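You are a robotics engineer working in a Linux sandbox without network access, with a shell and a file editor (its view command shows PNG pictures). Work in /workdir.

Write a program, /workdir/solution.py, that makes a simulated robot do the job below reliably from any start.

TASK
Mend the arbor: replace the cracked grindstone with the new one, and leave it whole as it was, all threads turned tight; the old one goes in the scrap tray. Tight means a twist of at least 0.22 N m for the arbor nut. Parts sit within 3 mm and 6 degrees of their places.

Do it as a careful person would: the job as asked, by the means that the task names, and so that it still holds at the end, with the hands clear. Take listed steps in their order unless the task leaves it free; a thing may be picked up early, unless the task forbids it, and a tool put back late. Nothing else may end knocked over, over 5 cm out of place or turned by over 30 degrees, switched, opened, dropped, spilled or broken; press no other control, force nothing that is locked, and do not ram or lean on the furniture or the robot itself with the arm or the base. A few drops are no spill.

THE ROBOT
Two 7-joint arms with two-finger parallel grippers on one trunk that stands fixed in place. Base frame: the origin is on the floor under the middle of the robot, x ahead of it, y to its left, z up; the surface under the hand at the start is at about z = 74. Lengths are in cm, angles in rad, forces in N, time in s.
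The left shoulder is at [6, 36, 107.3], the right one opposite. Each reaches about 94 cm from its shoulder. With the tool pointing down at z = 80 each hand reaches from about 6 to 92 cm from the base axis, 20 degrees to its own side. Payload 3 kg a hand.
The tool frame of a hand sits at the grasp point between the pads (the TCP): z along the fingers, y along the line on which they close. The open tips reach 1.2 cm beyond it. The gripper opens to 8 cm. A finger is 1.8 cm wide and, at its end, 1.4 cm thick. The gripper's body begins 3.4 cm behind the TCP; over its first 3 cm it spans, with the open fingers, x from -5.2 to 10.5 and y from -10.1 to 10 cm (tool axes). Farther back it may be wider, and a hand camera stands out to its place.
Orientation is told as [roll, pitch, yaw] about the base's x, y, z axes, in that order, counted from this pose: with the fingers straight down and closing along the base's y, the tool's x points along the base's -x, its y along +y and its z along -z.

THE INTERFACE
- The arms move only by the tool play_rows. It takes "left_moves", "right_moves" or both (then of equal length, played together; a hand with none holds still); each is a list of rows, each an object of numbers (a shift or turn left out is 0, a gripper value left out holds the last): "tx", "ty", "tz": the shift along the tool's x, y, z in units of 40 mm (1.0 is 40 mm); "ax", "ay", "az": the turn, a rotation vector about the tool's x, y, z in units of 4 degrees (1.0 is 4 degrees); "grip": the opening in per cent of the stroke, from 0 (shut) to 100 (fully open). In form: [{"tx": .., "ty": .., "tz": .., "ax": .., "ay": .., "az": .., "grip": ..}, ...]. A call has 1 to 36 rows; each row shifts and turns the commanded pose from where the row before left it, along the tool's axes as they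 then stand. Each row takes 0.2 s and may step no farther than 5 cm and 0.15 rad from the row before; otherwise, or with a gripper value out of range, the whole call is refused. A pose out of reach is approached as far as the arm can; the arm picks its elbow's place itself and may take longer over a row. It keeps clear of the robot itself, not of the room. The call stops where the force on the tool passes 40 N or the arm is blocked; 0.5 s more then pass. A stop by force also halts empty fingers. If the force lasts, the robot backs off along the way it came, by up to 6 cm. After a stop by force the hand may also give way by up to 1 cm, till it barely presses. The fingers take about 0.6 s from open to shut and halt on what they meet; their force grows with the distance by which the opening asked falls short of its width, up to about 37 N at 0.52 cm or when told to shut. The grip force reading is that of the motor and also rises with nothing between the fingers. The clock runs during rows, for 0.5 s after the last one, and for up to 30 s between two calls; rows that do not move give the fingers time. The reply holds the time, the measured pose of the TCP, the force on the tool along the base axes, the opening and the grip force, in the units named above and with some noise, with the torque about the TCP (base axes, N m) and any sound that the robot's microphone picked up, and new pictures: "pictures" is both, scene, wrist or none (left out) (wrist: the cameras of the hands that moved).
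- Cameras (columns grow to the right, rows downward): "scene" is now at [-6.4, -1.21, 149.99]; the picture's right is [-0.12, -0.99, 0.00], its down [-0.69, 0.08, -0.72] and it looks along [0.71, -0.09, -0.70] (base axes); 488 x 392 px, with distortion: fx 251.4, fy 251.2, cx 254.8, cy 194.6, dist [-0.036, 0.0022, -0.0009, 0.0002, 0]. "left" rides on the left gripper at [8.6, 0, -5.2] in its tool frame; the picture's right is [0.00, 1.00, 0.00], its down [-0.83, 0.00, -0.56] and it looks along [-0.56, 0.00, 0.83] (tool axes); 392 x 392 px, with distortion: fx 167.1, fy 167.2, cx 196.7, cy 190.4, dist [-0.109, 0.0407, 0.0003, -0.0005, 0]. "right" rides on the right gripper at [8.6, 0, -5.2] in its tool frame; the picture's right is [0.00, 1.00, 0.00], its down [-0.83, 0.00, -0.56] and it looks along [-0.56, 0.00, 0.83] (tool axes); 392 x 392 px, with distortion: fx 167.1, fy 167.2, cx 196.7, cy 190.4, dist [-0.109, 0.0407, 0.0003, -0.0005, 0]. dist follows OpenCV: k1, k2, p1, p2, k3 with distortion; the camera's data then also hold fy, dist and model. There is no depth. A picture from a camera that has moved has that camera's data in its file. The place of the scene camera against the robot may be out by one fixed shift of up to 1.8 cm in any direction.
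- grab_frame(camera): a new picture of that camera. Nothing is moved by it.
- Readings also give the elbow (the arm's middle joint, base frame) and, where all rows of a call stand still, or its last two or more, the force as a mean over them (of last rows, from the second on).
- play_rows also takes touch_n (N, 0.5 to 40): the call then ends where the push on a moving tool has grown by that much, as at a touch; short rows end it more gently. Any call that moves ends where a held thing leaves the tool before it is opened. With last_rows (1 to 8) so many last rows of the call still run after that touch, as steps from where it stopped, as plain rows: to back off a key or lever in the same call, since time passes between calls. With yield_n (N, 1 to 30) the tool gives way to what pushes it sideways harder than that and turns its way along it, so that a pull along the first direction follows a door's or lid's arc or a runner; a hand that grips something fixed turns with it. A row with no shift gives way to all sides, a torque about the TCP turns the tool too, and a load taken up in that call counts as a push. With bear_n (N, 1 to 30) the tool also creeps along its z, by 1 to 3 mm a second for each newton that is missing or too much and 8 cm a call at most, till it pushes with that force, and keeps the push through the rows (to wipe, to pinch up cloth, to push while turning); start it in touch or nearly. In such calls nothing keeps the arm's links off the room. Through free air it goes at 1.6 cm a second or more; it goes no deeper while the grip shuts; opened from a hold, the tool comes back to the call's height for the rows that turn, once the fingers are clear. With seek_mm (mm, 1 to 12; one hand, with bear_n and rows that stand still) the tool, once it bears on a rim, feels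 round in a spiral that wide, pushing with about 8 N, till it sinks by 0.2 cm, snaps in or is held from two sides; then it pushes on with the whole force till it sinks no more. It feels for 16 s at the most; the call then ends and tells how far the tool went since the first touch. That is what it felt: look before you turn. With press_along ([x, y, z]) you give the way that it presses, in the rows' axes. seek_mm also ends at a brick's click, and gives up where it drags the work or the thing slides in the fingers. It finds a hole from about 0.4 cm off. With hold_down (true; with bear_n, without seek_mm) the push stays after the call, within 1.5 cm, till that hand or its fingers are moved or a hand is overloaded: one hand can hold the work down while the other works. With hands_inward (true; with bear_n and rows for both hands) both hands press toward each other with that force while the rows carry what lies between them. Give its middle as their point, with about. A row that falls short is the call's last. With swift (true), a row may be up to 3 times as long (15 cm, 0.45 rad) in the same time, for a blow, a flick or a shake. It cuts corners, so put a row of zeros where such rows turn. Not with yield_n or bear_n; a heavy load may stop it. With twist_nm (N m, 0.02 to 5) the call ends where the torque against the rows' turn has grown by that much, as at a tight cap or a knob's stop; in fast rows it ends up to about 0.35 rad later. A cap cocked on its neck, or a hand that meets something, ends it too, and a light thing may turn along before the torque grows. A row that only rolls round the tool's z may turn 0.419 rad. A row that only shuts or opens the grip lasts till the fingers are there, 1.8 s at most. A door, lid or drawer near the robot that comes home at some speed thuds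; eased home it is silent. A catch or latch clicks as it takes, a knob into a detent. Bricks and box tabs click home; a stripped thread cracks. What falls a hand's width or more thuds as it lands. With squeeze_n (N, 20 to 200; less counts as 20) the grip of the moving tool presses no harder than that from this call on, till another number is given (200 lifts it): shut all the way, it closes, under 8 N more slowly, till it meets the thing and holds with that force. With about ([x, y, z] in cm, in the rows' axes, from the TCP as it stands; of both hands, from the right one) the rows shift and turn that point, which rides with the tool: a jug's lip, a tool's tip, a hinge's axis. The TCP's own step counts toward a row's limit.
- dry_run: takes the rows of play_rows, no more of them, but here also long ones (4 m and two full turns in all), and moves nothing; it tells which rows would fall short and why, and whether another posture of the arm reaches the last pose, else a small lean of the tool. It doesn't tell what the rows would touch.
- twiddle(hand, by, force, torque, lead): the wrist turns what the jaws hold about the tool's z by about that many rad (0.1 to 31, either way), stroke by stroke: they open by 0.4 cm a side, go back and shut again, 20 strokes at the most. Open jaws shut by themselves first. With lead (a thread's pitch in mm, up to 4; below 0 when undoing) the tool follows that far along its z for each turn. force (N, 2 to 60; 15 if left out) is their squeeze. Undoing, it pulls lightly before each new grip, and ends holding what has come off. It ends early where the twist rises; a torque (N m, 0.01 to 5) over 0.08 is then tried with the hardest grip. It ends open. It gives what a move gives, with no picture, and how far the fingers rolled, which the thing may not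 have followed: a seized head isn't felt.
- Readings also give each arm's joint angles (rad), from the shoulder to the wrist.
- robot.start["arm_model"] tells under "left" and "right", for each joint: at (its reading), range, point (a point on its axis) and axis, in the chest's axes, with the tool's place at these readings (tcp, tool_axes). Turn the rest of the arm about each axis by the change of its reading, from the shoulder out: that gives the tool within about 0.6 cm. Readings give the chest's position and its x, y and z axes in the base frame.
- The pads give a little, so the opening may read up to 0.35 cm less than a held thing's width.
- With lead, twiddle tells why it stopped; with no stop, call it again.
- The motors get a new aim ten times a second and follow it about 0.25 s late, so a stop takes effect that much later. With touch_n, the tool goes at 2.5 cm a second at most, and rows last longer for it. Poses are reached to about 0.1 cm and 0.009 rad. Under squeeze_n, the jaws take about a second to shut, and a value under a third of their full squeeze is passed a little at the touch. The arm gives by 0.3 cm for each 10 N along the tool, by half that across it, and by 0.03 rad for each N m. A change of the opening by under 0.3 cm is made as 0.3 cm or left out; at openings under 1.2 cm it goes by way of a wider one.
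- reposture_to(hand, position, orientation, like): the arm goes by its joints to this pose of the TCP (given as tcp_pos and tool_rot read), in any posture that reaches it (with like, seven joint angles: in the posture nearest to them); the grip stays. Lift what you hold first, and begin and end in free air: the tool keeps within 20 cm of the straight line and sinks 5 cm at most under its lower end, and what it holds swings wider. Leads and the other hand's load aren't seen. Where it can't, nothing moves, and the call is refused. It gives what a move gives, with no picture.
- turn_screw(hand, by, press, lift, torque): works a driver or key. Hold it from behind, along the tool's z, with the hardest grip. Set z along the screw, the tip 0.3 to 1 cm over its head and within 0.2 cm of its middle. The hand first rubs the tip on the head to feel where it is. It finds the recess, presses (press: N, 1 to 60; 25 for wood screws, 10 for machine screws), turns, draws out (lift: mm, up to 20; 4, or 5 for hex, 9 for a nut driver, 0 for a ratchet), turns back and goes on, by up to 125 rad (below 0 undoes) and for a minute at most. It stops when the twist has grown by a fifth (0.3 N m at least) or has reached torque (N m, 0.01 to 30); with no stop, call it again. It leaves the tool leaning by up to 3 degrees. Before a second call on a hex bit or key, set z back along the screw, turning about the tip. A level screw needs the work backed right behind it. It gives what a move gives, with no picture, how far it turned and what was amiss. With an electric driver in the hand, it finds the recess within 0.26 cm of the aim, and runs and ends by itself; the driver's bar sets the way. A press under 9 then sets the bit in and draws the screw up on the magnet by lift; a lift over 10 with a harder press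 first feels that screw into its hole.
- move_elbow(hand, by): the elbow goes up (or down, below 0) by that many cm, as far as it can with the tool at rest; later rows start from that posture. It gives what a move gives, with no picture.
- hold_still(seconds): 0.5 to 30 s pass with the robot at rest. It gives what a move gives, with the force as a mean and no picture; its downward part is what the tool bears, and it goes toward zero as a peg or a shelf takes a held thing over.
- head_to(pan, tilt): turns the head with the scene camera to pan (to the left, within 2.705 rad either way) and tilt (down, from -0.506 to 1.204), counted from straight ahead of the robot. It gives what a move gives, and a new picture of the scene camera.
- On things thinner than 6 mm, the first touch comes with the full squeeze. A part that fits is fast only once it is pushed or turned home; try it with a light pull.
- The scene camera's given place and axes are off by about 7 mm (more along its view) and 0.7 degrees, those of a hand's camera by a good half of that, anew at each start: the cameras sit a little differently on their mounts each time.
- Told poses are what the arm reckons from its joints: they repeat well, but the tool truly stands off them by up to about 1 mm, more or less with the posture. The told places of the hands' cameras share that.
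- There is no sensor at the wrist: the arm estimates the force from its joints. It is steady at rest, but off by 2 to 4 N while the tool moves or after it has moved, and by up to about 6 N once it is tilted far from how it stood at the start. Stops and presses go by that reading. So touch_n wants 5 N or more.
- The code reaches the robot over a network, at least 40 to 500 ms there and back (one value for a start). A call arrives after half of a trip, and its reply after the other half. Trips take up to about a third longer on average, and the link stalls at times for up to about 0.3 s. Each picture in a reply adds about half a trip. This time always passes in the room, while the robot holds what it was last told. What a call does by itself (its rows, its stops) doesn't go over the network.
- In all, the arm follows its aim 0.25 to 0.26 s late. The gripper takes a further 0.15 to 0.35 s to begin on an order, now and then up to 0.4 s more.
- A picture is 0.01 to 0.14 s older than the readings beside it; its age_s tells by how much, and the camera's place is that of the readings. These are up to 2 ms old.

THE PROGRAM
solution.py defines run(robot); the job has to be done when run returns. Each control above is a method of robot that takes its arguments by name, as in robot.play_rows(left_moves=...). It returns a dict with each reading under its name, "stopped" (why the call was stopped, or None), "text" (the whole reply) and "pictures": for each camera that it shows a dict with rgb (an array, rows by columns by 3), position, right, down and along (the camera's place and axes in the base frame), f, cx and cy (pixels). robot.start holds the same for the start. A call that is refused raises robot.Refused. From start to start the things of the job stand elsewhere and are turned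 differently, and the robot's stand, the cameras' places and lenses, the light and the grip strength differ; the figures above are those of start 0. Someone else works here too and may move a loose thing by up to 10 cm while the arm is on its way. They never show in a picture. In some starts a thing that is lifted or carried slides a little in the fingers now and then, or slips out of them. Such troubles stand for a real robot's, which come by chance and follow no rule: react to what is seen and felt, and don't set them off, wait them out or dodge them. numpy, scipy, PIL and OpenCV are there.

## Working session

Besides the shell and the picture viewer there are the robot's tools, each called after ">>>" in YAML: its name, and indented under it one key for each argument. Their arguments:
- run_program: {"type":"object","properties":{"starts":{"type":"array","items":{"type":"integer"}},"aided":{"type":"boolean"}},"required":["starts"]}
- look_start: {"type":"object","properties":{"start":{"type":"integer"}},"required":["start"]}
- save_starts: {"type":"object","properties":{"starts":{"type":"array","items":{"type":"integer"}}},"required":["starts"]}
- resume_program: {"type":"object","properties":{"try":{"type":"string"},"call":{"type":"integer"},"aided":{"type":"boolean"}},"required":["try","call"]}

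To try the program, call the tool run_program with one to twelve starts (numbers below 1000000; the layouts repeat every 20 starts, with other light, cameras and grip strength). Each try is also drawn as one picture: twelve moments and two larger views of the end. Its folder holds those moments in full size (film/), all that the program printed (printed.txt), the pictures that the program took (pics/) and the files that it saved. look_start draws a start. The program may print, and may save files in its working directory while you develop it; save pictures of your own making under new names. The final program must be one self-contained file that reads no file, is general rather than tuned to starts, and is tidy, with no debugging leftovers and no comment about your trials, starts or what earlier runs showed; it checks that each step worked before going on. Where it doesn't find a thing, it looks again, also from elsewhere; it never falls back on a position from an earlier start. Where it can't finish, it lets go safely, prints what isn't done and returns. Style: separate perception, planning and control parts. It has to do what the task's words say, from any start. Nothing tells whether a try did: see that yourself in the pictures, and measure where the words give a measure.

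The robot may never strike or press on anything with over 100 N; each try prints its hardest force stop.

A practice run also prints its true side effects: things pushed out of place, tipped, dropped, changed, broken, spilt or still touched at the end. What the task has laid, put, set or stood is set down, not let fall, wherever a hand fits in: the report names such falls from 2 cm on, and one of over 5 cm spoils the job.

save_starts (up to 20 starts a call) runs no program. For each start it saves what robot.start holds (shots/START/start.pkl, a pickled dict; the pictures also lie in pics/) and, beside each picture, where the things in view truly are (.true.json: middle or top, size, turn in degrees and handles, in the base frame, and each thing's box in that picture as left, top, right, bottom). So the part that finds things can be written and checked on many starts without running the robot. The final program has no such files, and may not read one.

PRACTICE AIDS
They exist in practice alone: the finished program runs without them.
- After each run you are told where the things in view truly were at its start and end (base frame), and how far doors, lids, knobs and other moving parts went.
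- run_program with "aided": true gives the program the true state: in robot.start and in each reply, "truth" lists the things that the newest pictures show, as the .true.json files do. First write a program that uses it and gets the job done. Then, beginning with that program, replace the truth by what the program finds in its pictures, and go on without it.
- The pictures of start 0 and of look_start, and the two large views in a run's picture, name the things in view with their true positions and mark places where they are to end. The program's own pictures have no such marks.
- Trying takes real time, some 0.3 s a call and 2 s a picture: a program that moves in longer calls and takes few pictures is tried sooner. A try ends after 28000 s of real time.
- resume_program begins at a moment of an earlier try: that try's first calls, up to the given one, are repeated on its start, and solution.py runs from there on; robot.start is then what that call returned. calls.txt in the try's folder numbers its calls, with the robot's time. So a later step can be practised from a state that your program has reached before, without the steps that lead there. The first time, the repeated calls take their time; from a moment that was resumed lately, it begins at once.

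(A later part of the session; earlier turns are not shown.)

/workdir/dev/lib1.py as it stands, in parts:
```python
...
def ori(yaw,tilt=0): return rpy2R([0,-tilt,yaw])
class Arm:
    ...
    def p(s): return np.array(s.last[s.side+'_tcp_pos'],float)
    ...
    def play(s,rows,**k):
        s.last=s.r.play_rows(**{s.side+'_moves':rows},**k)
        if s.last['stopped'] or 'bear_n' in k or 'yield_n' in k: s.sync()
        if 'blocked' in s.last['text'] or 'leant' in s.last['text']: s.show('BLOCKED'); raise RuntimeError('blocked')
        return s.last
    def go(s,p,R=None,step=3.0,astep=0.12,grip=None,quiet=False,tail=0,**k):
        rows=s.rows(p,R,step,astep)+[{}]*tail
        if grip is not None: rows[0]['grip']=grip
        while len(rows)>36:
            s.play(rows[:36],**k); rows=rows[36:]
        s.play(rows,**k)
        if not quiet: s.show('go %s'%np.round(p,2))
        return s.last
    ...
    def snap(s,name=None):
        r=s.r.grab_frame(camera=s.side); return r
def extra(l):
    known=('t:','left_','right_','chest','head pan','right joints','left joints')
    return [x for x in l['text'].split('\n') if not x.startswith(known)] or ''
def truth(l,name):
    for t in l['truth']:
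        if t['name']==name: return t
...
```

```bash
cd /workdir; cat > dev/e8.py <<'EOF'
def run(robot):
    A=Arm(robot,'right'); name='arbor nut'; L=Arm(robot,'left')
    L.go([45,35,112],quiet=True)
    c=np.array([71.52,-11.0,0]); D=ori(0)
    def s(tag): 
        l=A.last; t=truth(A.snap(),name); print(tag,A.p,l['right_tool_rot'][2],l['right_force'],'Mz',l['right_moment'][2],'|',t['centre'][2],t['yaw'],t['tilt'],(l['stopped'] or '')[11:50],[x for x in extra(l) if 'stopped' not in x] or '')
    A.go(c+[0,0,92],ori(-1.0),grip=60,quiet=True)
    z=86.9
    for k in range(19):
        A.go(c+[0,0,z],quiet=True); A.go(c+[0,0,z],ori(-1.0),astep=0.3,quiet=True)
        A.play([{'grip':0}],squeeze_n=60)
        A.go(c+[0,0,z],ori(1.2),astep=0.12,quiet=True,twist_nm=0.35)
        if k>=14 or A.last['stopped']:
            s('ccw%d'%k); z0=A.p[2]
            for j in range(3):
                A.go(A.cp+[0,0,0.17],step=0.1,tail=2,quiet=True)
                if k>=15 or j==2: s('pull')
            if A.p[2]-z0>0.3: s('off'); break
            A.go(A.cp-[0,0,0.51],step=0.2,quiet=True)
        z+=0.15*2.2/6.283
        A.play([{'grip':56}])
    A.go(c+[0,0,A.p[2]+0.5],ori(1.1),quiet=True); s('up')
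    A.go(c+[0,0,86.8],step=0.15,touch_n=6,quiet=True); s('down')
    A.play([{'az':1.5}]*21,bear_n=5,twist_nm=0.3); s('cw')
    z=A.p[2]
    for k in range(22):
        z-=0.15*2.2/6.283
        A.play([{'grip':56}]); A.go(c+[0,0,z],quiet=True); A.go(c+[0,0,z],ori(1.1),astep=0.3,quiet=True); A.play([{'grip':0}])
        A.go(c+[0,0,z],ori(-1.1),astep=0.12,twist_nm=0.3,quiet=True); 
        if A.last['stopped'] or k%7==0: s('cw%d'%k)
        if A.last['stopped']: break
    for k in range(14):
        A.play([{'az':0.5}]+[{}]*2); s('more')
EOF
cat dev/lib1.py dev/lib2.py dev/e8.py > solution.py
```

```text
(no output)
```

>>> run_program:
  starts: [20]
  aided: true

```text
start 20: the program ran to its end; ended at 379 s after 189 calls; force stops 0; side effects: arbor nut is still touched; picture: runs/014_start20/film.png
truly, at the start (base frame, cm): new grindstone middle [57.0, -19.2, 75.2], turned 134.0 degrees; steel flange middle [71.5, -11.0, 83.8], turned -90.0 degrees; spacer sleeve middle [71.5, -11.0, 85.0], turned -90.0 degrees; arbor nut middle [71.5, -11.0, 86.4], turned -90.0 degrees; cracked grindstone middle [71.5, -11.0, 82.1], turned -90.0 degrees; arbor tray top [73.0, 12.2, 74.4], turned -118.0 degrees; polish bar middle [64.0, 28.5, 74.8], turned 3.0 degrees; scrap tray middle [73.0, 12.2, 75.5], turned -118.0 degrees
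truly, at the end (base frame, cm): new grindstone middle [57.0, -19.2, 75.2], turned 134.0 degrees; steel flange middle [71.5, -11.0, 83.8], turned -90.0 degrees; spacer sleeve middle [71.5, -11.0, 85.0], turned -90.0 degrees; arbor nut middle [71.5, -11.0, 86.4], turned -73.0 degrees; cracked grindstone middle [71.5, -11.0, 82.1], turned -90.0 degrees; arbor tray top [73.0, 12.2, 74.4], turned -118.0 degrees; leaflet middle [90.3, -21.8, 87.3], turned -93.0 degrees; scrap tray middle [73.0, 12.2, 75.5], turned -118.0 degrees; polish bar middle [64.0, 28.5, 74.8], turned 3.0 degrees; brown mailer right front ear middle [55.3, 49.9, 74.1], turned to -0.0 degrees (shut 90.0, open 0.0); dressing stick middle [79.5, 28.5, 74.8], turned -4.0 degrees; brown mailer right inner wall middle [64.7, 40.6, 74.1], turned to 0.0 degrees (shut 90.0, open 0.0); brown mailer right wall top middle [64.7, 44.5, 74.1], turned to 0.0 degrees (shut 90.0, open 0.0); brown mailer right outer wall middle [64.7, 48.5, 74.1], turned to -0.0 degrees (shut 90.0, open 0.0)
truly, parts that move: brown mailer right front ear turns from 90 (shut) to 0 (open) degrees: -0 at the start, -0 to -0 on the way, -0 at the end; brown mailer right inner wall turns from 90 (shut) to 0 (open) degrees: 0 at the start, 0 to 0 on the way, 0 at the end; brown mailer right wall top turns from 90 (shut) to 0 (open) degrees: 0 at the start, 0 to 0 on the way, 0 at the end; brown mailer right outer wall turns from 90 (shut) to 0 (open) degrees: -0 at the start, -0 to -0 on the way, -0 at the end
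ccw14 [ 71.51 -10.98  87.58] 1.173 [-1.2, 0.1, 1.6] Mz 0.05 | 87.2 -1.0 0  
pull [ 71.48 -11.    88.07] 1.171 [-2.0, -0.1, 2.1] Mz -0.1 | 87.7 -1.0 0  
off [ 71.48 -11.    88.07] 1.171 [-2.0, -0.1, 2.1] Mz -0.1 | 87.7 -1.0 0  
up [ 71.49 -11.    88.49] 1.073 [-2.0, -0.6, -0.4] Mz -0.12 | 88.1 -6.0 0  
down [ 71.52 -11.02  87.62] 1.075 [0.4, 1.0, 0.9] Mz 0.22 | 87.2 -6.0 0 row 8 (right hand): the force on the to 
cw [ 71.49 -10.97  87.58] -1.129 [3.4, 0.3, 2.1] Mz 0.15 | 87.2 -132.0 0  
cw0 [ 71.48 -10.93  87.37] -1.096 [-2.1, 5.9, 0.8] Mz 0.02 | 87.1 102.0 0  
cw7 [ 71.49 -10.93  87.04] -1.082 [-0.1, 4.1, 2.0] Mz 0.09 | 86.7 -62.0 0  
cw13 [ 71.5  -10.97  86.76] -0.548 [-1.3, 0.5, 1.5] Mz -0.21 | 86.4 -67.0 0 row 15 (right hand): the torque grew by 
more [ 71.5  -10.97  86.75] -0.564 [-1.9, -1.4, 1.3] Mz 0.27 | 86.4 -68.0 0  
more [ 71.5  -10.96  86.75] -0.597 [0.4, 0.7, 1.0] Mz 0.39 | 86.4 -69.0 0  
more [ 71.49 -10.96  86.75] -0.63 [-3.1, -0.2, 1.3] Mz 0.25 | 86.4 -70.0 0  
more [ 71.48 -10.95  86.75] -0.665 [-1.6, -0.1, 1.2] Mz 0.22 | 86.4 -71.0 0  
more [ 71.47 -10.94  86.75] -0.707 [1.1, 3.4, 0.6] Mz 0.11 | 86.4 -72.0 0  
more [ 71.47 -10.93  86.75] -0.74 [0.6, 2.3, -1.8] Mz 0.18 | 86.4 -72.0 0  
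more [ 71.47 -10.93  86.75] -0.778 [-2.6, 0.2, 2.1] Mz 0.01 | 86.4 -72.0 0  
more [ 71.49 -10.94  86.75] -0.815 [-2.8, -0.3, 2.8] Mz 0.13 | 86.4 -72.0 0  
more [ 71.47 -10.93  86.75] -0.847 [0.6, 2.8, 1.3] Mz 0.17 | 86.4 -72.0 0  
more [ 71.47 -10.92  86.75] -0.876 [-2.2, -0.4, 0.5] Mz 0.35 | 86.4 -72.0 0  
more [ 71.48 -10.93  86.75] -0.911 [-2.7, 0.3, 3.4] Mz 0.32 | 86.4 -72.0 0  
more [ 71.47 -10.92  86.75] -0.944 [0.7, -0.4, 2.0] Mz 0.59 | 86.4 -72.0 0  
more [ 71.5  -10.95  86.75] -0.988 [0.3, 1.8, 1.7] Mz 0.31 | 86.4 -73.0 0  
more [ 71.5  -10.94  86.75] -1.021 [-1.6, 0.2, 1.8] Mz 0.18 | 86.4 -73.0 0
```

```bash
cd /workdir; tail -30 runs/014_start20/calls.txt | head -3; cat > dev/e9.py <<'EOF'
def run(robot):
    A=Arm(robot,'right'); name='arbor nut'
    def s(tag): 
        l=A.last; t=truth(A.snap(),name); print(tag,A.p,l['right_tool_rot'][2],l['right_force'],'Mz',l['right_moment'][2],l['right_grasp_force'],'|',t['centre'][2],t['yaw'],(l['stopped'] or '')[11:50],[x for x in extra(l) if 'stopped' not in x] or '')
    c=A.p; s('start')
    def regrip(y):
        A.play([{'grip':56}]); A.go(c,ori(y),astep=0.3,quiet=True); A.play([{'grip':0}],squeeze_n=200)
    for tw in (0.3,0.4,0.5,0.6,0.8,1.0):
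        regrip(0.5); A.go(c,ori(-0.3),astep=0.05,twist_nm=tw,quiet=True); s('cw %.2f'%tw)
    for tw in (0.2,0.3,0.4,0.5,0.6,0.8):
        regrip(-0.3); A.go(c,ori(0.2),astep=0.05,twist_nm=tw,quiet=True); s('ccw %.2f'%tw)
        if not A.last['stopped']: break
    regrip(0.9)
    A.last=robot.twiddle(hand='right',by=2.0,force=30,lead=1.5,torque=0.35); s('twiddle')
EOF
cat dev/lib1.py dev/lib2.py dev/e9.py > solution.py
```

```text
160 355.1 s play_rows
161 355.3 s grab_frame
162 356.8 s play_rows
```

>>> resume_program:
  try: "014_start20"
  call: 160
  aided: true

```text
start 20: the program ran to its end; ended at 462 s after 56 calls; force stops 0; side effects: none; picture: runs/015_start20/film.png
truly, at the start (base frame, cm): new grindstone middle [57.0, -19.2, 75.2], turned 134.0 degrees; steel flange middle [71.5, -11.0, 83.8], turned -90.0 degrees; spacer sleeve middle [71.5, -11.0, 85.0], turned -90.0 degrees; arbor nut middle [71.5, -11.0, 86.4], turned -90.0 degrees; cracked grindstone middle [71.5, -11.0, 82.1], turned -90.0 degrees; arbor tray top [73.0, 12.2, 74.4], turned -118.0 degrees; polish bar middle [64.0, 28.5, 74.8], turned 3.0 degrees; scrap tray middle [73.0, 12.2, 75.5], turned -118.0 degrees
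truly, at the end (base frame, cm): new grindstone middle [57.0, -19.2, 75.2], turned 134.0 degrees; steel flange middle [71.5, -11.0, 83.8], turned -90.0 degrees; spacer sleeve middle [71.5, -11.0, 85.0], turned -90.0 degrees; arbor nut middle [71.5, -11.0, 86.4], turned -72.0 degrees; cracked grindstone middle [71.5, -11.0, 82.1], turned -90.0 degrees; arbor tray top [73.0, 12.2, 74.4], turned -118.0 degrees; leaflet middle [90.3, -21.8, 87.3], turned -93.0 degrees; scrap tray middle [73.0, 12.2, 75.5], turned -118.0 degrees; brown mailer right front ear middle [55.3, 49.9, 74.1], turned to -0.0 degrees (shut 90.0, open 0.0); polish bar middle [64.0, 28.5, 74.8], turned 3.0 degrees; dressing stick middle [79.5, 28.5, 74.8], turned -4.0 degrees; brown mailer right inner wall middle [64.7, 40.6, 74.1], turned to 0.0 degrees (shut 90.0, open 0.0); brown mailer right wall top middle [64.7, 44.5, 74.1], turned to 0.0 degrees (shut 90.0, open 0.0); brown mailer right outer wall middle [64.7, 48.5, 74.1], turned to -0.0 degrees (shut 90.0, open 0.0)
truly, parts that move: brown mailer right front ear turns from 90 (shut) to 0 (open) degrees: -0 at the start, -0 to -0 on the way, -0 at the end; brown mailer right inner wall turns from 90 (shut) to 0 (open) degrees: 0 at the start, 0 to 0 on the way, 0 at the end; brown mailer right wall top turns from 90 (shut) to 0 (open) degrees: 0 at the start, 0 to 0 on the way, 0 at the end; brown mailer right outer wall turns from 90 (shut) to 0 (open) degrees: -0 at the start, -0 to -0 on the way, -0 at the end
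start [ 71.53 -10.97  86.76] -0.548 [-1.3, 0.5, 1.5] Mz -0.21 39.9 | 86.4 -67.0 row 15 (right hand): the torque grew by 
cw 0.30 [ 71.51 -10.98  86.72] 0.494 [-1.4, 1.4, 0.7] Mz -0.18 40.2 | 86.4 -67.0 row 2 (right hand): the torque grew by  
cw 0.40 [ 71.5  -10.98  86.71] 0.407 [-0.1, -0.9, 1.0] Mz -0.11 40.3 | 86.4 -71.0 row 3 (right hand): the torque grew by  
cw 0.50 [ 71.52 -10.97  86.73] 0.426 [-0.1, -0.9, 1.2] Mz -0.14 39.9 | 86.4 -71.0 row 3 (right hand): the torque grew by  
cw 0.60 [ 71.54 -10.97  86.74] -0.284 [-2.0, -0.9, 1.2] Mz 0.17 39.5 | 86.4 -72.0  
cw 0.80 [ 71.56 -10.98  86.75] -0.285 [-1.1, -0.6, 1.7] Mz 0.14 39.4 | 86.4 -73.0  
cw 1.00 [ 71.54 -10.98  86.8 ] -0.281 [-0.3, -0.3, 1.9] Mz 0.18 38.9 | 86.4 -73.0  
ccw 0.20 [ 71.53 -10.98  86.81] -0.272 [-0.5, -0.5, 2.1] Mz 0.03 40.0 | 86.4 -72.0 row 2 (right hand): the torque grew by  
ccw 0.30 [ 71.55 -11.02  86.69] -0.292 [-0.3, 0.6, 1.0] Mz 0.38 39.6 | 86.4 -70.0 row 2 (right hand): the torque grew by  
ccw 0.40 [ 71.54 -10.98  86.69] -0.262 [0.9, -2.0, 1.0] Mz 0.36 40.0 | 86.4 -68.0 row 3 (right hand): the torque grew by  
ccw 0.50 [ 71.56 -10.98  86.83] 0.188 [-1.9, -0.5, 2.7] Mz -0.1 40.1 | 86.4 -42.0  
twiddle [ 71.54 -11.07  86.79] -1.56 [-1.1, 0.0, 0.8] Mz 0.04 0.0 | 86.4 -72.0  ['fingers rolled: 2.007', 'strokes: 4']
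```

```bash
cd /workdir; cat > dev/e10.py <<'EOF'
def run(robot):
    A=Arm(robot,'right'); L=Arm(robot,'left')
    L.go([55,30,110],quiet=True); L.go([55,22,108],ori(-np.pi/2,0.97))
    A.go([55,-12,98],ori(0),quiet=True); L.snap(); pickle.dump(A.last,open('a0.pkl','wb'))
    A.go([55,-12,98],ori(np.pi/2),quiet=True); L.snap(); pickle.dump(A.last,open('a1.pkl','wb'))
    for tw in (0.05,0.1,0.15,0.2,0.25):
        A.go(A.cp,ori(0.3),quiet=True);A.go(A.cp,ori(0.6),quiet=True); A.go(A.cp,ori(-0.3),astep=0.05,twist_nm=tw,quiet=True); print(tw,A.last['stopped'])
    L.go([50,35,110],ori(0),quiet=True)
    # probe the back of the hand against the old stone (r 2.8, z 80.9..83.4) and the nut
    c=np.array([71.5,-11.0,0])
    for z,y in ((78.0,0),(76.0,0),(78.0,-6)):
        A.go([58,-11+y,92],ori(0),quiet=True,grip=30); A.go([60,-11+y,z+4],quiet=True); A.go([61,-11+y,z],quiet=True)
        A.go([66.5,-11+y,z],step=0.15,touch_n=7); A.go([60,-11+y,z],quiet=True); A.go([60,-11+y,92],quiet=True)
EOF
cat dev/lib1.py dev/e10.py > solution.py
cat > dev/geo.py <<'EOF'
import numpy as np, cv2, json
from scipy.spatial.transform import Rotation as Rot
R0=np.diag([-1.,1.,-1.])
def rpy2R(r): return Rot.from_euler('xyz',r).as_matrix()@R0
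def load(f):
    c=json.load(open(f[:-4]+'.json')); c['rgb']=cv2.imread(f)[:,:,::-1].copy(); return c
def proj(c,P):
    R=np.array([c['right'],c['down'],c['along']]); Q=(np.atleast_2d(P)-c['position'])@R.T
    x=Q[:,0]/Q[:,2]; y=Q[:,1]/Q[:,2]; k1,k2,p1,p2,k3=c['dist']; r=x*x+y*y; g=1+r*(k1+r*(k2+r*k3))
    return np.c_[c['f']*(x*g+2*p1*x*y+p2*(r+2*x*x))+c['cx'],c['fy']*(y*g+p1*(r+2*y*y)+2*p2*x*y)+c['cy']]
def plane(c,o,u,v,ur,vr,s):
    U,V=np.meshgrid(np.arange(*ur,1/s),np.arange(*vr,1/s))
    P=np.array(o)+U[...,None]*np.array(u)+V[...,None]*np.array(v)
    m=proj(c,P.reshape(-1,3)).reshape(*U.shape,2).astype(np.float32)
    im=cv2.remap(c['rgb'],m[...,0],m[...,1],cv2.INTER_CUBIC)[:,:,::-1].copy()
    for k in range(int(ur[0]),int(ur[1]),2):
        x=int((k-ur[0])*s); cv2.line(im,(x,0),(x,im.shape[0]),(0,200,255) if k else (0,0,255),1); cv2.putText(im,str(k),(x+2,12),0,0.4,(0,0,255),1)
    for k in range(int(vr[0]),int(vr[1]),2):
        y=int((k-vr[0])*s); cv2.line(im,(0,y),(im.shape[1],y),(0,200,255) if k else (0,0,255),1); cv2.putText(im,str(k),(2,y-2),0,0.4,(0,0,255),1)
    return im
EOF
```

```text
(no output)
```

>>> run_program:
  starts: [20]
  aided: true

```text
start 20: the program ran to its end; ended at 90 s after 43 calls; force stops 0; side effects: none; picture: runs/016_start20/film.png
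truly, at the start (base frame, cm): new grindstone middle [57.0, -19.2, 75.2], turned 134.0 degrees; steel flange middle [71.5, -11.0, 83.8], turned -90.0 degrees; spacer sleeve middle [71.5, -11.0, 85.0], turned -90.0 degrees; arbor nut middle [71.5, -11.0, 86.4], turned -90.0 degrees; cracked grindstone middle [71.5, -11.0, 82.1], turned -90.0 degrees; arbor tray top [73.0, 12.2, 74.4], turned -118.0 degrees; polish bar middle [64.0, 28.5, 74.8], turned 3.0 degrees; scrap tray middle [73.0, 12.2, 75.5], turned -118.0 degrees
truly, at the end (base frame, cm): new grindstone middle [57.0, -19.2, 75.2], turned 134.0 degrees; steel flange middle [71.5, -11.0, 83.8], turned -90.0 degrees; spacer sleeve middle [71.5, -11.0, 85.0], turned -90.0 degrees; arbor nut middle [71.5, -11.0, 86.4], turned -90.0 degrees; cracked grindstone middle [71.5, -11.0, 82.1], turned -90.0 degrees; arbor tray top [73.0, 12.2, 74.4], turned -118.0 degrees; leaflet middle [90.3, -21.8, 87.3], turned -93.0 degrees; scrap tray middle [73.0, 12.2, 75.5], turned -118.0 degrees; polish bar middle [64.0, 28.5, 74.8], turned 3.0 degrees; brown mailer right front ear middle [55.3, 49.9, 74.1], turned to -0.0 degrees (shut 90.0, open 0.0); brown mailer right inner wall middle [64.7, 40.6, 74.1], turned to 0.0 degrees (shut 90.0, open 0.0); brown mailer right outer wall middle [64.7, 48.5, 74.1], turned to -0.0 degrees (shut 90.0, open 0.0)
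truly, parts that move: brown mailer right inner wall turns from 90 (shut) to 0 (open) degrees: 0 at the start, 0 to 0 on the way, 0 at the end; brown mailer right wall top turns from 90 (shut) to 0 (open) degrees: 0 at the start, 0 to 0 on the way, 0 at the end; brown mailer right front ear turns from 90 (shut) to 0 (open) degrees: -0 at the start, -0 to -0 on the way, -0 at the end; brown mailer right outer wall turns from 90 (shut) to 0 (open) degrees: -0 at the start, -0 to -0 on the way, -0 at the end
5.5 go [ 55  22 108] -> [54.98, 22.0, 108.09] [0.005, -0.969, -1.579] F [1.5, -1.0, 1.7] M [0.32, 0.44, -0.09] gap 7.99 0.1 ey 37.6 
0.05 stopped in row 4 (right hand): the torque grew by the amount asked; the commanded pose is now the measured one
0.1 stopped in row 3 (right hand): the torque grew by the amount asked; the commanded pose is now the measured one
0.15 None
0.2 None
0.25 None
58.4 go [ 66.5 -11.   78. ] -> [63.65, -10.82, 77.95] [-0.002, -0.007, 0.009] F [-7.1, -2.2, 2.4] M [0.06, -0.45, 0.01] gap 2.41 0.1 ey -28.11 
70.5 go [ 66.5 -11.   76. ] -> [63.63, -11.03, 76.02] [0.003, -0.007, 0.002] F [-7.0, 1.7, 3.0] M [-0.26, -0.64, 0.02] gap 2.41 0.0 ey -27.7 
86.4 go [ 66.5 -17.   78. ] -> [66.69, -17.04, 78.03] [-0.004, 0.011, 0.0] F [-1.6, -0.3, -0.2] M [-0.13, -0.26, 0.06] gap 2.41 0.1 ey -30.09
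```

```bash
cd /workdir; python3 -c "
import sys; sys.path.insert(0,'dev')
from geo import *; import glob,pickle
fs=sorted(glob.glob('runs/016_start20/pics/*left.png'))[1:]
o=[]
for k,f in enumerate(fs):
    a=pickle.load(open(f'runs/016_start20/a{k}.pkl','rb')); R=rpy2R(a['right_tool_rot']); c=load(f); print(c['position'])
    o.append(plane(c,a['right_tcp_pos'],R[:,k],R[:,2],(-16,16),(-28,4),24))
cv2.imwrite('view/m.png',np.hstack(o))
"
```

```text
[55.08, 31.24, 103.99]
[55.09, 31.21, 103.99]
```

View /workdir/view/m.png

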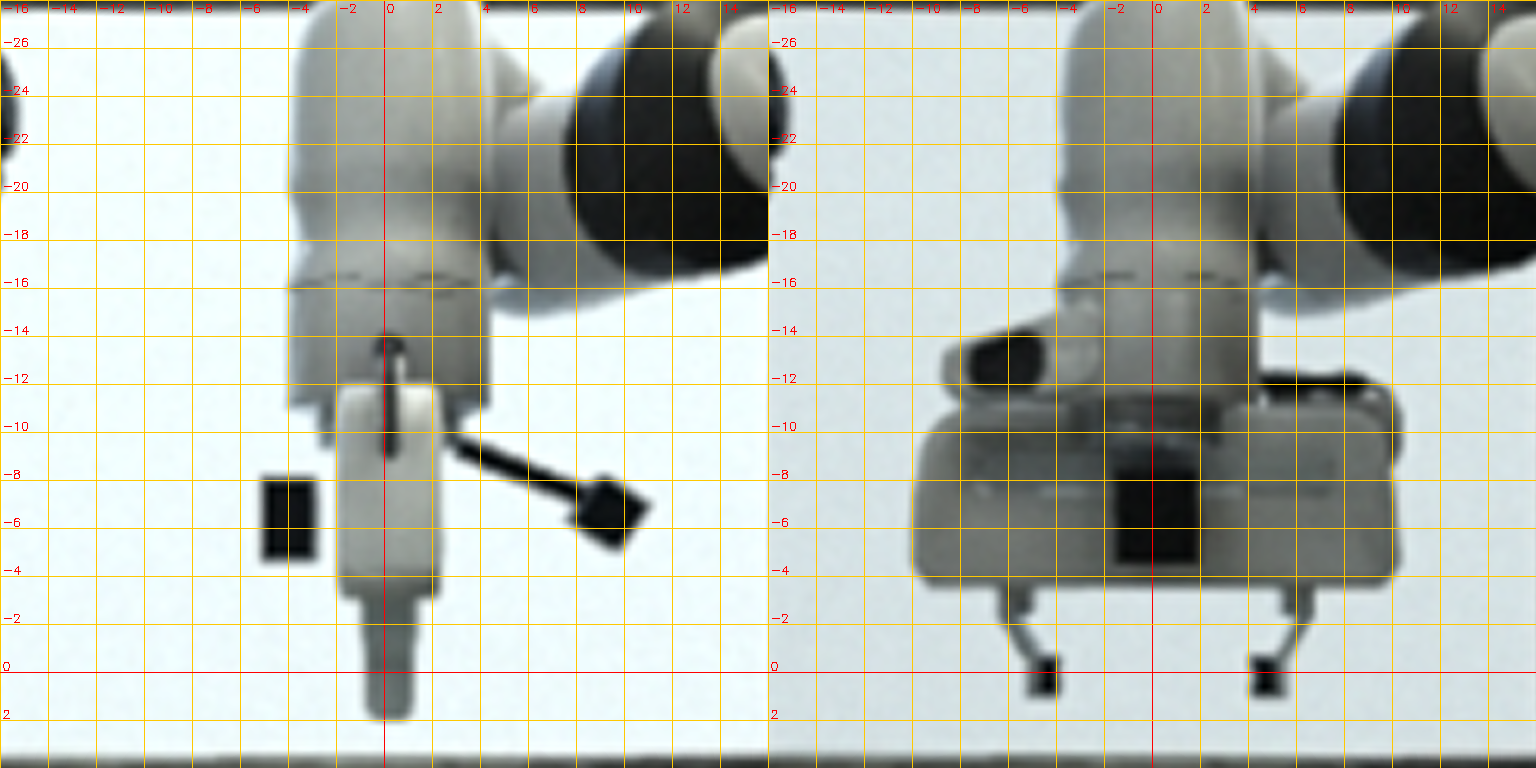

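```bash
cd /workdir; python3 -c "
import sys; sys.path.insert(0,'dev')
from geo import *
from scipy.optimize import least_squares
P='runs/002_start0/pics/'
a=load(P+'003_right.png'); b=load(P+'019_right.png')
for ua,ub in (((85,223),(30,155)),((299,232),(314,163)),((314,423),(311,358))):
    r=least_squares(lambda X:np.r_[proj(a,X)[0]-np.array(ua)/1.25,proj(b,X)[0]-np.array(ub)/1.25],[85,-10,80]); print(r.x.round(1),r.fun.round(1))
s=load(P+'032_scene.png')
o=[plane(a,[0,0,74],[0,-1,0],[-1,0,0],(-24,60),(-100,-40),9),]
c=load('runs/006_start0/pics/168_right.png'); d=load('runs/006_start0/pics/164_right.png')
o2=[plane(c,[71.5,-11,74],[0,-1,0],[0,0,-1],(-6,6),(-14,2),33.75),plane(d,[71.5,-11,75],[0,-1,0],[-1,0,0],(-8,8),(-8,8),33.75)]
cv2.imwrite('view/m.png',np.hstack([x[:540] for x in o+o2]))
"
```

```text
[ 79.3 -42.8  74.3] [-0.3 -0.3  0.2  0.1]
[82.3 -0.4 73. ] [ 0.1 -0.  -0.1  0. ]
[ 95.2  -1.5 100.4] [ 2.2 -0.5 -2.5  0.3]
```

View /workdir/view/m.png

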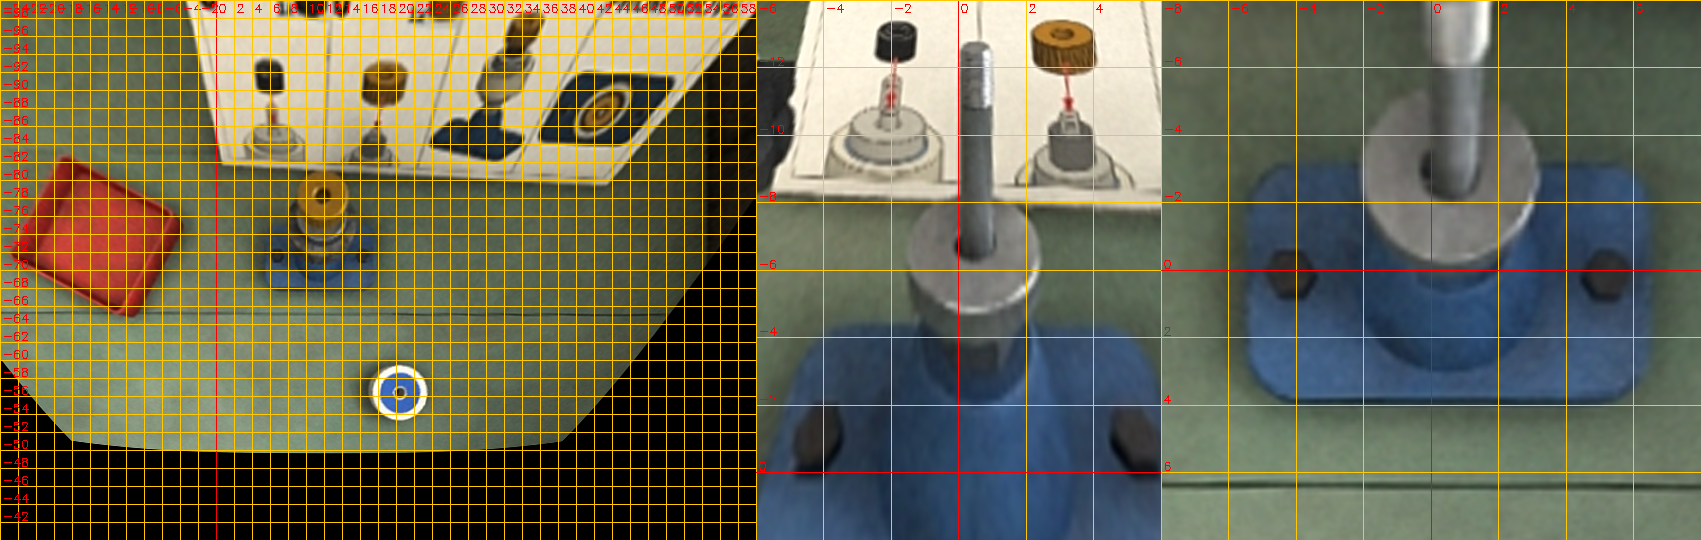

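```bash
cd /workdir; ls; ls dev runs; cat dev/lib1.py; cat dev/lib2.py; cat dev/geo.py; cat dev/mont.py
```

```text
dev
pics
runs
shots
solution.py
start0
view
dev:
e1.py
e10.py
e2.py
e3.py
e4.py
e5.py
e6.py
e7.py
e8.py
e9.py
geo.py
lib0.py
lib1.py
lib2.py
mont.py

runs:
002_start0
003_start0
004_start0
005_start0
006_start0
007_start0
008_start0
009_start0
010_start0
011_start0
012_start20
013_start20
014_start20
015_start20
016_start20
import numpy as np, cv2, pickle, json
from scipy.spatial.transform import Rotation as Rot
R0=np.diag([-1.,1.,-1.])
def rpy2R(r): return Rot.from_euler('xyz',r).as_matrix()@R0
def ori(yaw,tilt=0): return rpy2R([0,-tilt,yaw])
class Arm:
    def __init__(s,robot,side):
        s.r=robot; s.side=side; s.last=robot.start; s.sync()
    def sync(s): s.cp=s.p; s.cR=s.R
    @property
    def p(s): return np.array(s.last[s.side+'_tcp_pos'],float)
    @property
    def R(s): return rpy2R(s.last[s.side+'_tool_rot'])
    def rows(s,p,R=None,step=3.0,astep=0.12,n=None):
        p0=s.cp; Ra=s.cR
        R=Ra if R is None else R
        d=np.array(p,float)-p0; w=Rot.from_matrix(Ra.T@R).as_rotvec()
        if n is None: n=int(max(1,np.ceil(np.linalg.norm(d)/step),np.ceil(np.linalg.norm(w)/astep)))
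        out=[]
        for i in range(n):
            Ri=Ra@Rot.from_rotvec(w*i/n).as_matrix()
            t=Ri.T@d/n/4.0; a=np.degrees(w/n)/4
            out.append(dict(tx=t[0],ty=t[1],tz=t[2],ax=a[0],ay=a[1],az=a[2]))
        s.cp=np.array(p,float); s.cR=R
        return [{k:float(v) for k,v in r.items()} for r in out]
    def play(s,rows,**k):
        s.last=s.r.play_rows(**{s.side+'_moves':rows},**k)
        if s.last['stopped'] or 'bear_n' in k or 'yield_n' in k: s.sync()
        if 'blocked' in s.last['text'] or 'leant' in s.last['text']: s.show('BLOCKED'); raise RuntimeError('blocked')
        return s.last
    def go(s,p,R=None,step=3.0,astep=0.12,grip=None,quiet=False,tail=0,**k):
        rows=s.rows(p,R,step,astep)+[{}]*tail
        if grip is not None: rows[0]['grip']=grip
        while len(rows)>36:
            s.play(rows[:36],**k); rows=rows[36:]
        s.play(rows,**k)
        if not quiet: s.show('go %s'%np.round(p,2))
        return s.last
    def grip(s,g,**k):
        s.play([{'grip':g}],**k); s.show('grip %s'%g); return s.last
    def show(s,tag):
        l=s.last; sd=s.side
        print('%.1f'%l['t'],tag,'->',l[sd+'_tcp_pos'],l[sd+'_tool_rot'],'F',l[sd+'_force'],'M',l[sd+'_moment'],'gap',l[sd+'_finger_gap'],l[sd+'_grasp_force'],'ey',l[sd+'_elbow'][1], extra(l))
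    def snap(s,name=None):
        r=s.r.grab_frame(camera=s.side); return r
def extra(l):
    known=('t:','left_','right_','chest','head pan','right joints','left joints')
    return [x for x in l['text'].split('\n') if not x.startswith(known)] or ''
def truth(l,name):
    for t in l['truth']:
        if t['name']==name: return t
def tr(l,names=('arbor nut','spacer sleeve','steel flange','cracked grindstone','new grindstone')):
    if isinstance(names,str): names=(names,)
    for t in l['truth']:
        if t['name'] in names: print('      ',t['name'],t['centre'],t['yaw'],t['tilt'],t['foot_top_z'])
H={'arbor nut':1.5,'spacer sleeve':1.4,'steel flange':0.9,'cracked grindstone':2.5,'new grindstone':2.5}
DIA={'arbor nut':3.4,'spacer sleeve':2.2,'steel flange':3.8,'cracked grindstone':5.6,'new grindstone':5.6}
def gz(name): return 1.4 if H[name]<2 else 2.7
def op(name): return min(100,(DIA[name]+1.8)/8*100)
def where(A,name):
    ts=[t for t in A.snap()['truth'] if t['name']==name and abs(t['centre'][2]-80.5)>0.15]
    return ts[0] if ts else None
def pick(A,name,p,zb):
    D=ori(0)
    A.go([A.cp[0],A.cp[1],91],D,quiet=True); A.go([p[0],p[1],91],D,grip=op(name),quiet=True)
    A.go([p[0],p[1],zb+gz(name)+3],D,quiet=True)
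    t=where(A,name); print('pick',name,t and (t['centre'],t['tilt']))
    A.go([p[0],p[1],zb+gz(name)],D,step=1,quiet=True); A.play([{'grip':0}],squeeze_n=60)
    A.go([p[0],p[1],91],D,step=0.7,quiet=True)
    if A.last['stopped']: A.show('LOST'); return False
    return True
def put(A,name,p,z=74):
    A.go([p[0],p[1],91],quiet=True); A.go([p[0],p[1],z+gz(name)+1],quiet=True)
    A.go([p[0],p[1],z+gz(name)-0.6],step=0.15,touch_n=6,quiet=True); A.play([{'grip':op(name)}])
    A.go([p[0],p[1],z+7],quiet=True); t=where(A,name); print('put',name,t and (t['centre'],t['tilt']))
import numpy as np, cv2, json
from scipy.spatial.transform import Rotation as Rot
R0=np.diag([-1.,1.,-1.])
def rpy2R(r): return Rot.from_euler('xyz',r).as_matrix()@R0
def load(f):
    c=json.load(open(f[:-4]+'.json')); c['rgb']=cv2.imread(f)[:,:,::-1].copy(); return c
def proj(c,P):
    R=np.array([c['right'],c['down'],c['along']]); Q=(np.atleast_2d(P)-c['position'])@R.T
    x=Q[:,0]/Q[:,2]; y=Q[:,1]/Q[:,2]; k1,k2,p1,p2,k3=c['dist']; r=x*x+y*y; g=1+r*(k1+r*(k2+r*k3))
    return np.c_[c['f']*(x*g+2*p1*x*y+p2*(r+2*x*x))+c['cx'],c['fy']*(y*g+p1*(r+2*y*y)+2*p2*x*y)+c['cy']]
def plane(c,o,u,v,ur,vr,s):
    U,V=np.meshgrid(np.arange(*ur,1/s),np.arange(*vr,1/s))
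    P=np.array(o)+U[...,None]*np.array(u)+V[...,None]*np.array(v)
    m=proj(c,P.reshape(-1,3)).reshape(*U.shape,2).astype(np.float32)
    im=cv2.remap(c['rgb'],m[...,0],m[...,1],cv2.INTER_CUBIC)[:,:,::-1].copy()
    for k in range(int(ur[0]),int(ur[1]),2):
        x=int((k-ur[0])*s); cv2.line(im,(x,0),(x,im.shape[0]),(0,200,255) if k else (0,0,255),1); cv2.putText(im,str(k),(x+2,12),0,0.4,(0,0,255),1)
    for k in range(int(vr[0]),int(vr[1]),2):
        y=int((k-vr[0])*s); cv2.line(im,(0,y),(im.shape[1],y),(0,200,255) if k else (0,0,255),1); cv2.putText(im,str(k),(2,y-2),0,0.4,(0,0,255),1)
    return im
import sys,cv2,numpy as np,glob
def mont(files,out,cols=4,scale=1.25,crop=None):
    ims=[]
    for f in files:
        im=cv2.imread(f) if isinstance(f,str) else f
        if crop: im=im[crop[1]:crop[3],crop[0]:crop[2]]
        im=cv2.resize(im,None,fx=scale,fy=scale,interpolation=cv2.INTER_CUBIC)
        if isinstance(f,str): cv2.putText(im,f.split('/')[-1][:-4],(5,18),0,0.6,(0,0,255),2)
        ims.append(im)
    h=max(i.shape[0] for i in ims); w=max(i.shape[1] for i in ims)
    ims=[cv2.copyMakeBorder(i,0,h-i.shape[0],0,w-i.shape[1],0) for i in ims]
    while len(ims)%cols: ims.append(np.zeros_like(ims[0]))
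    cv2.imwrite(out,np.vstack([np.hstack(ims[k:k+cols]) for k in range(0,len(ims),cols)]))
if __name__=='__main__':
    mont(sys.argv[4:],sys.argv[1],int(sys.argv[2]),float(sys.argv[3]))
```

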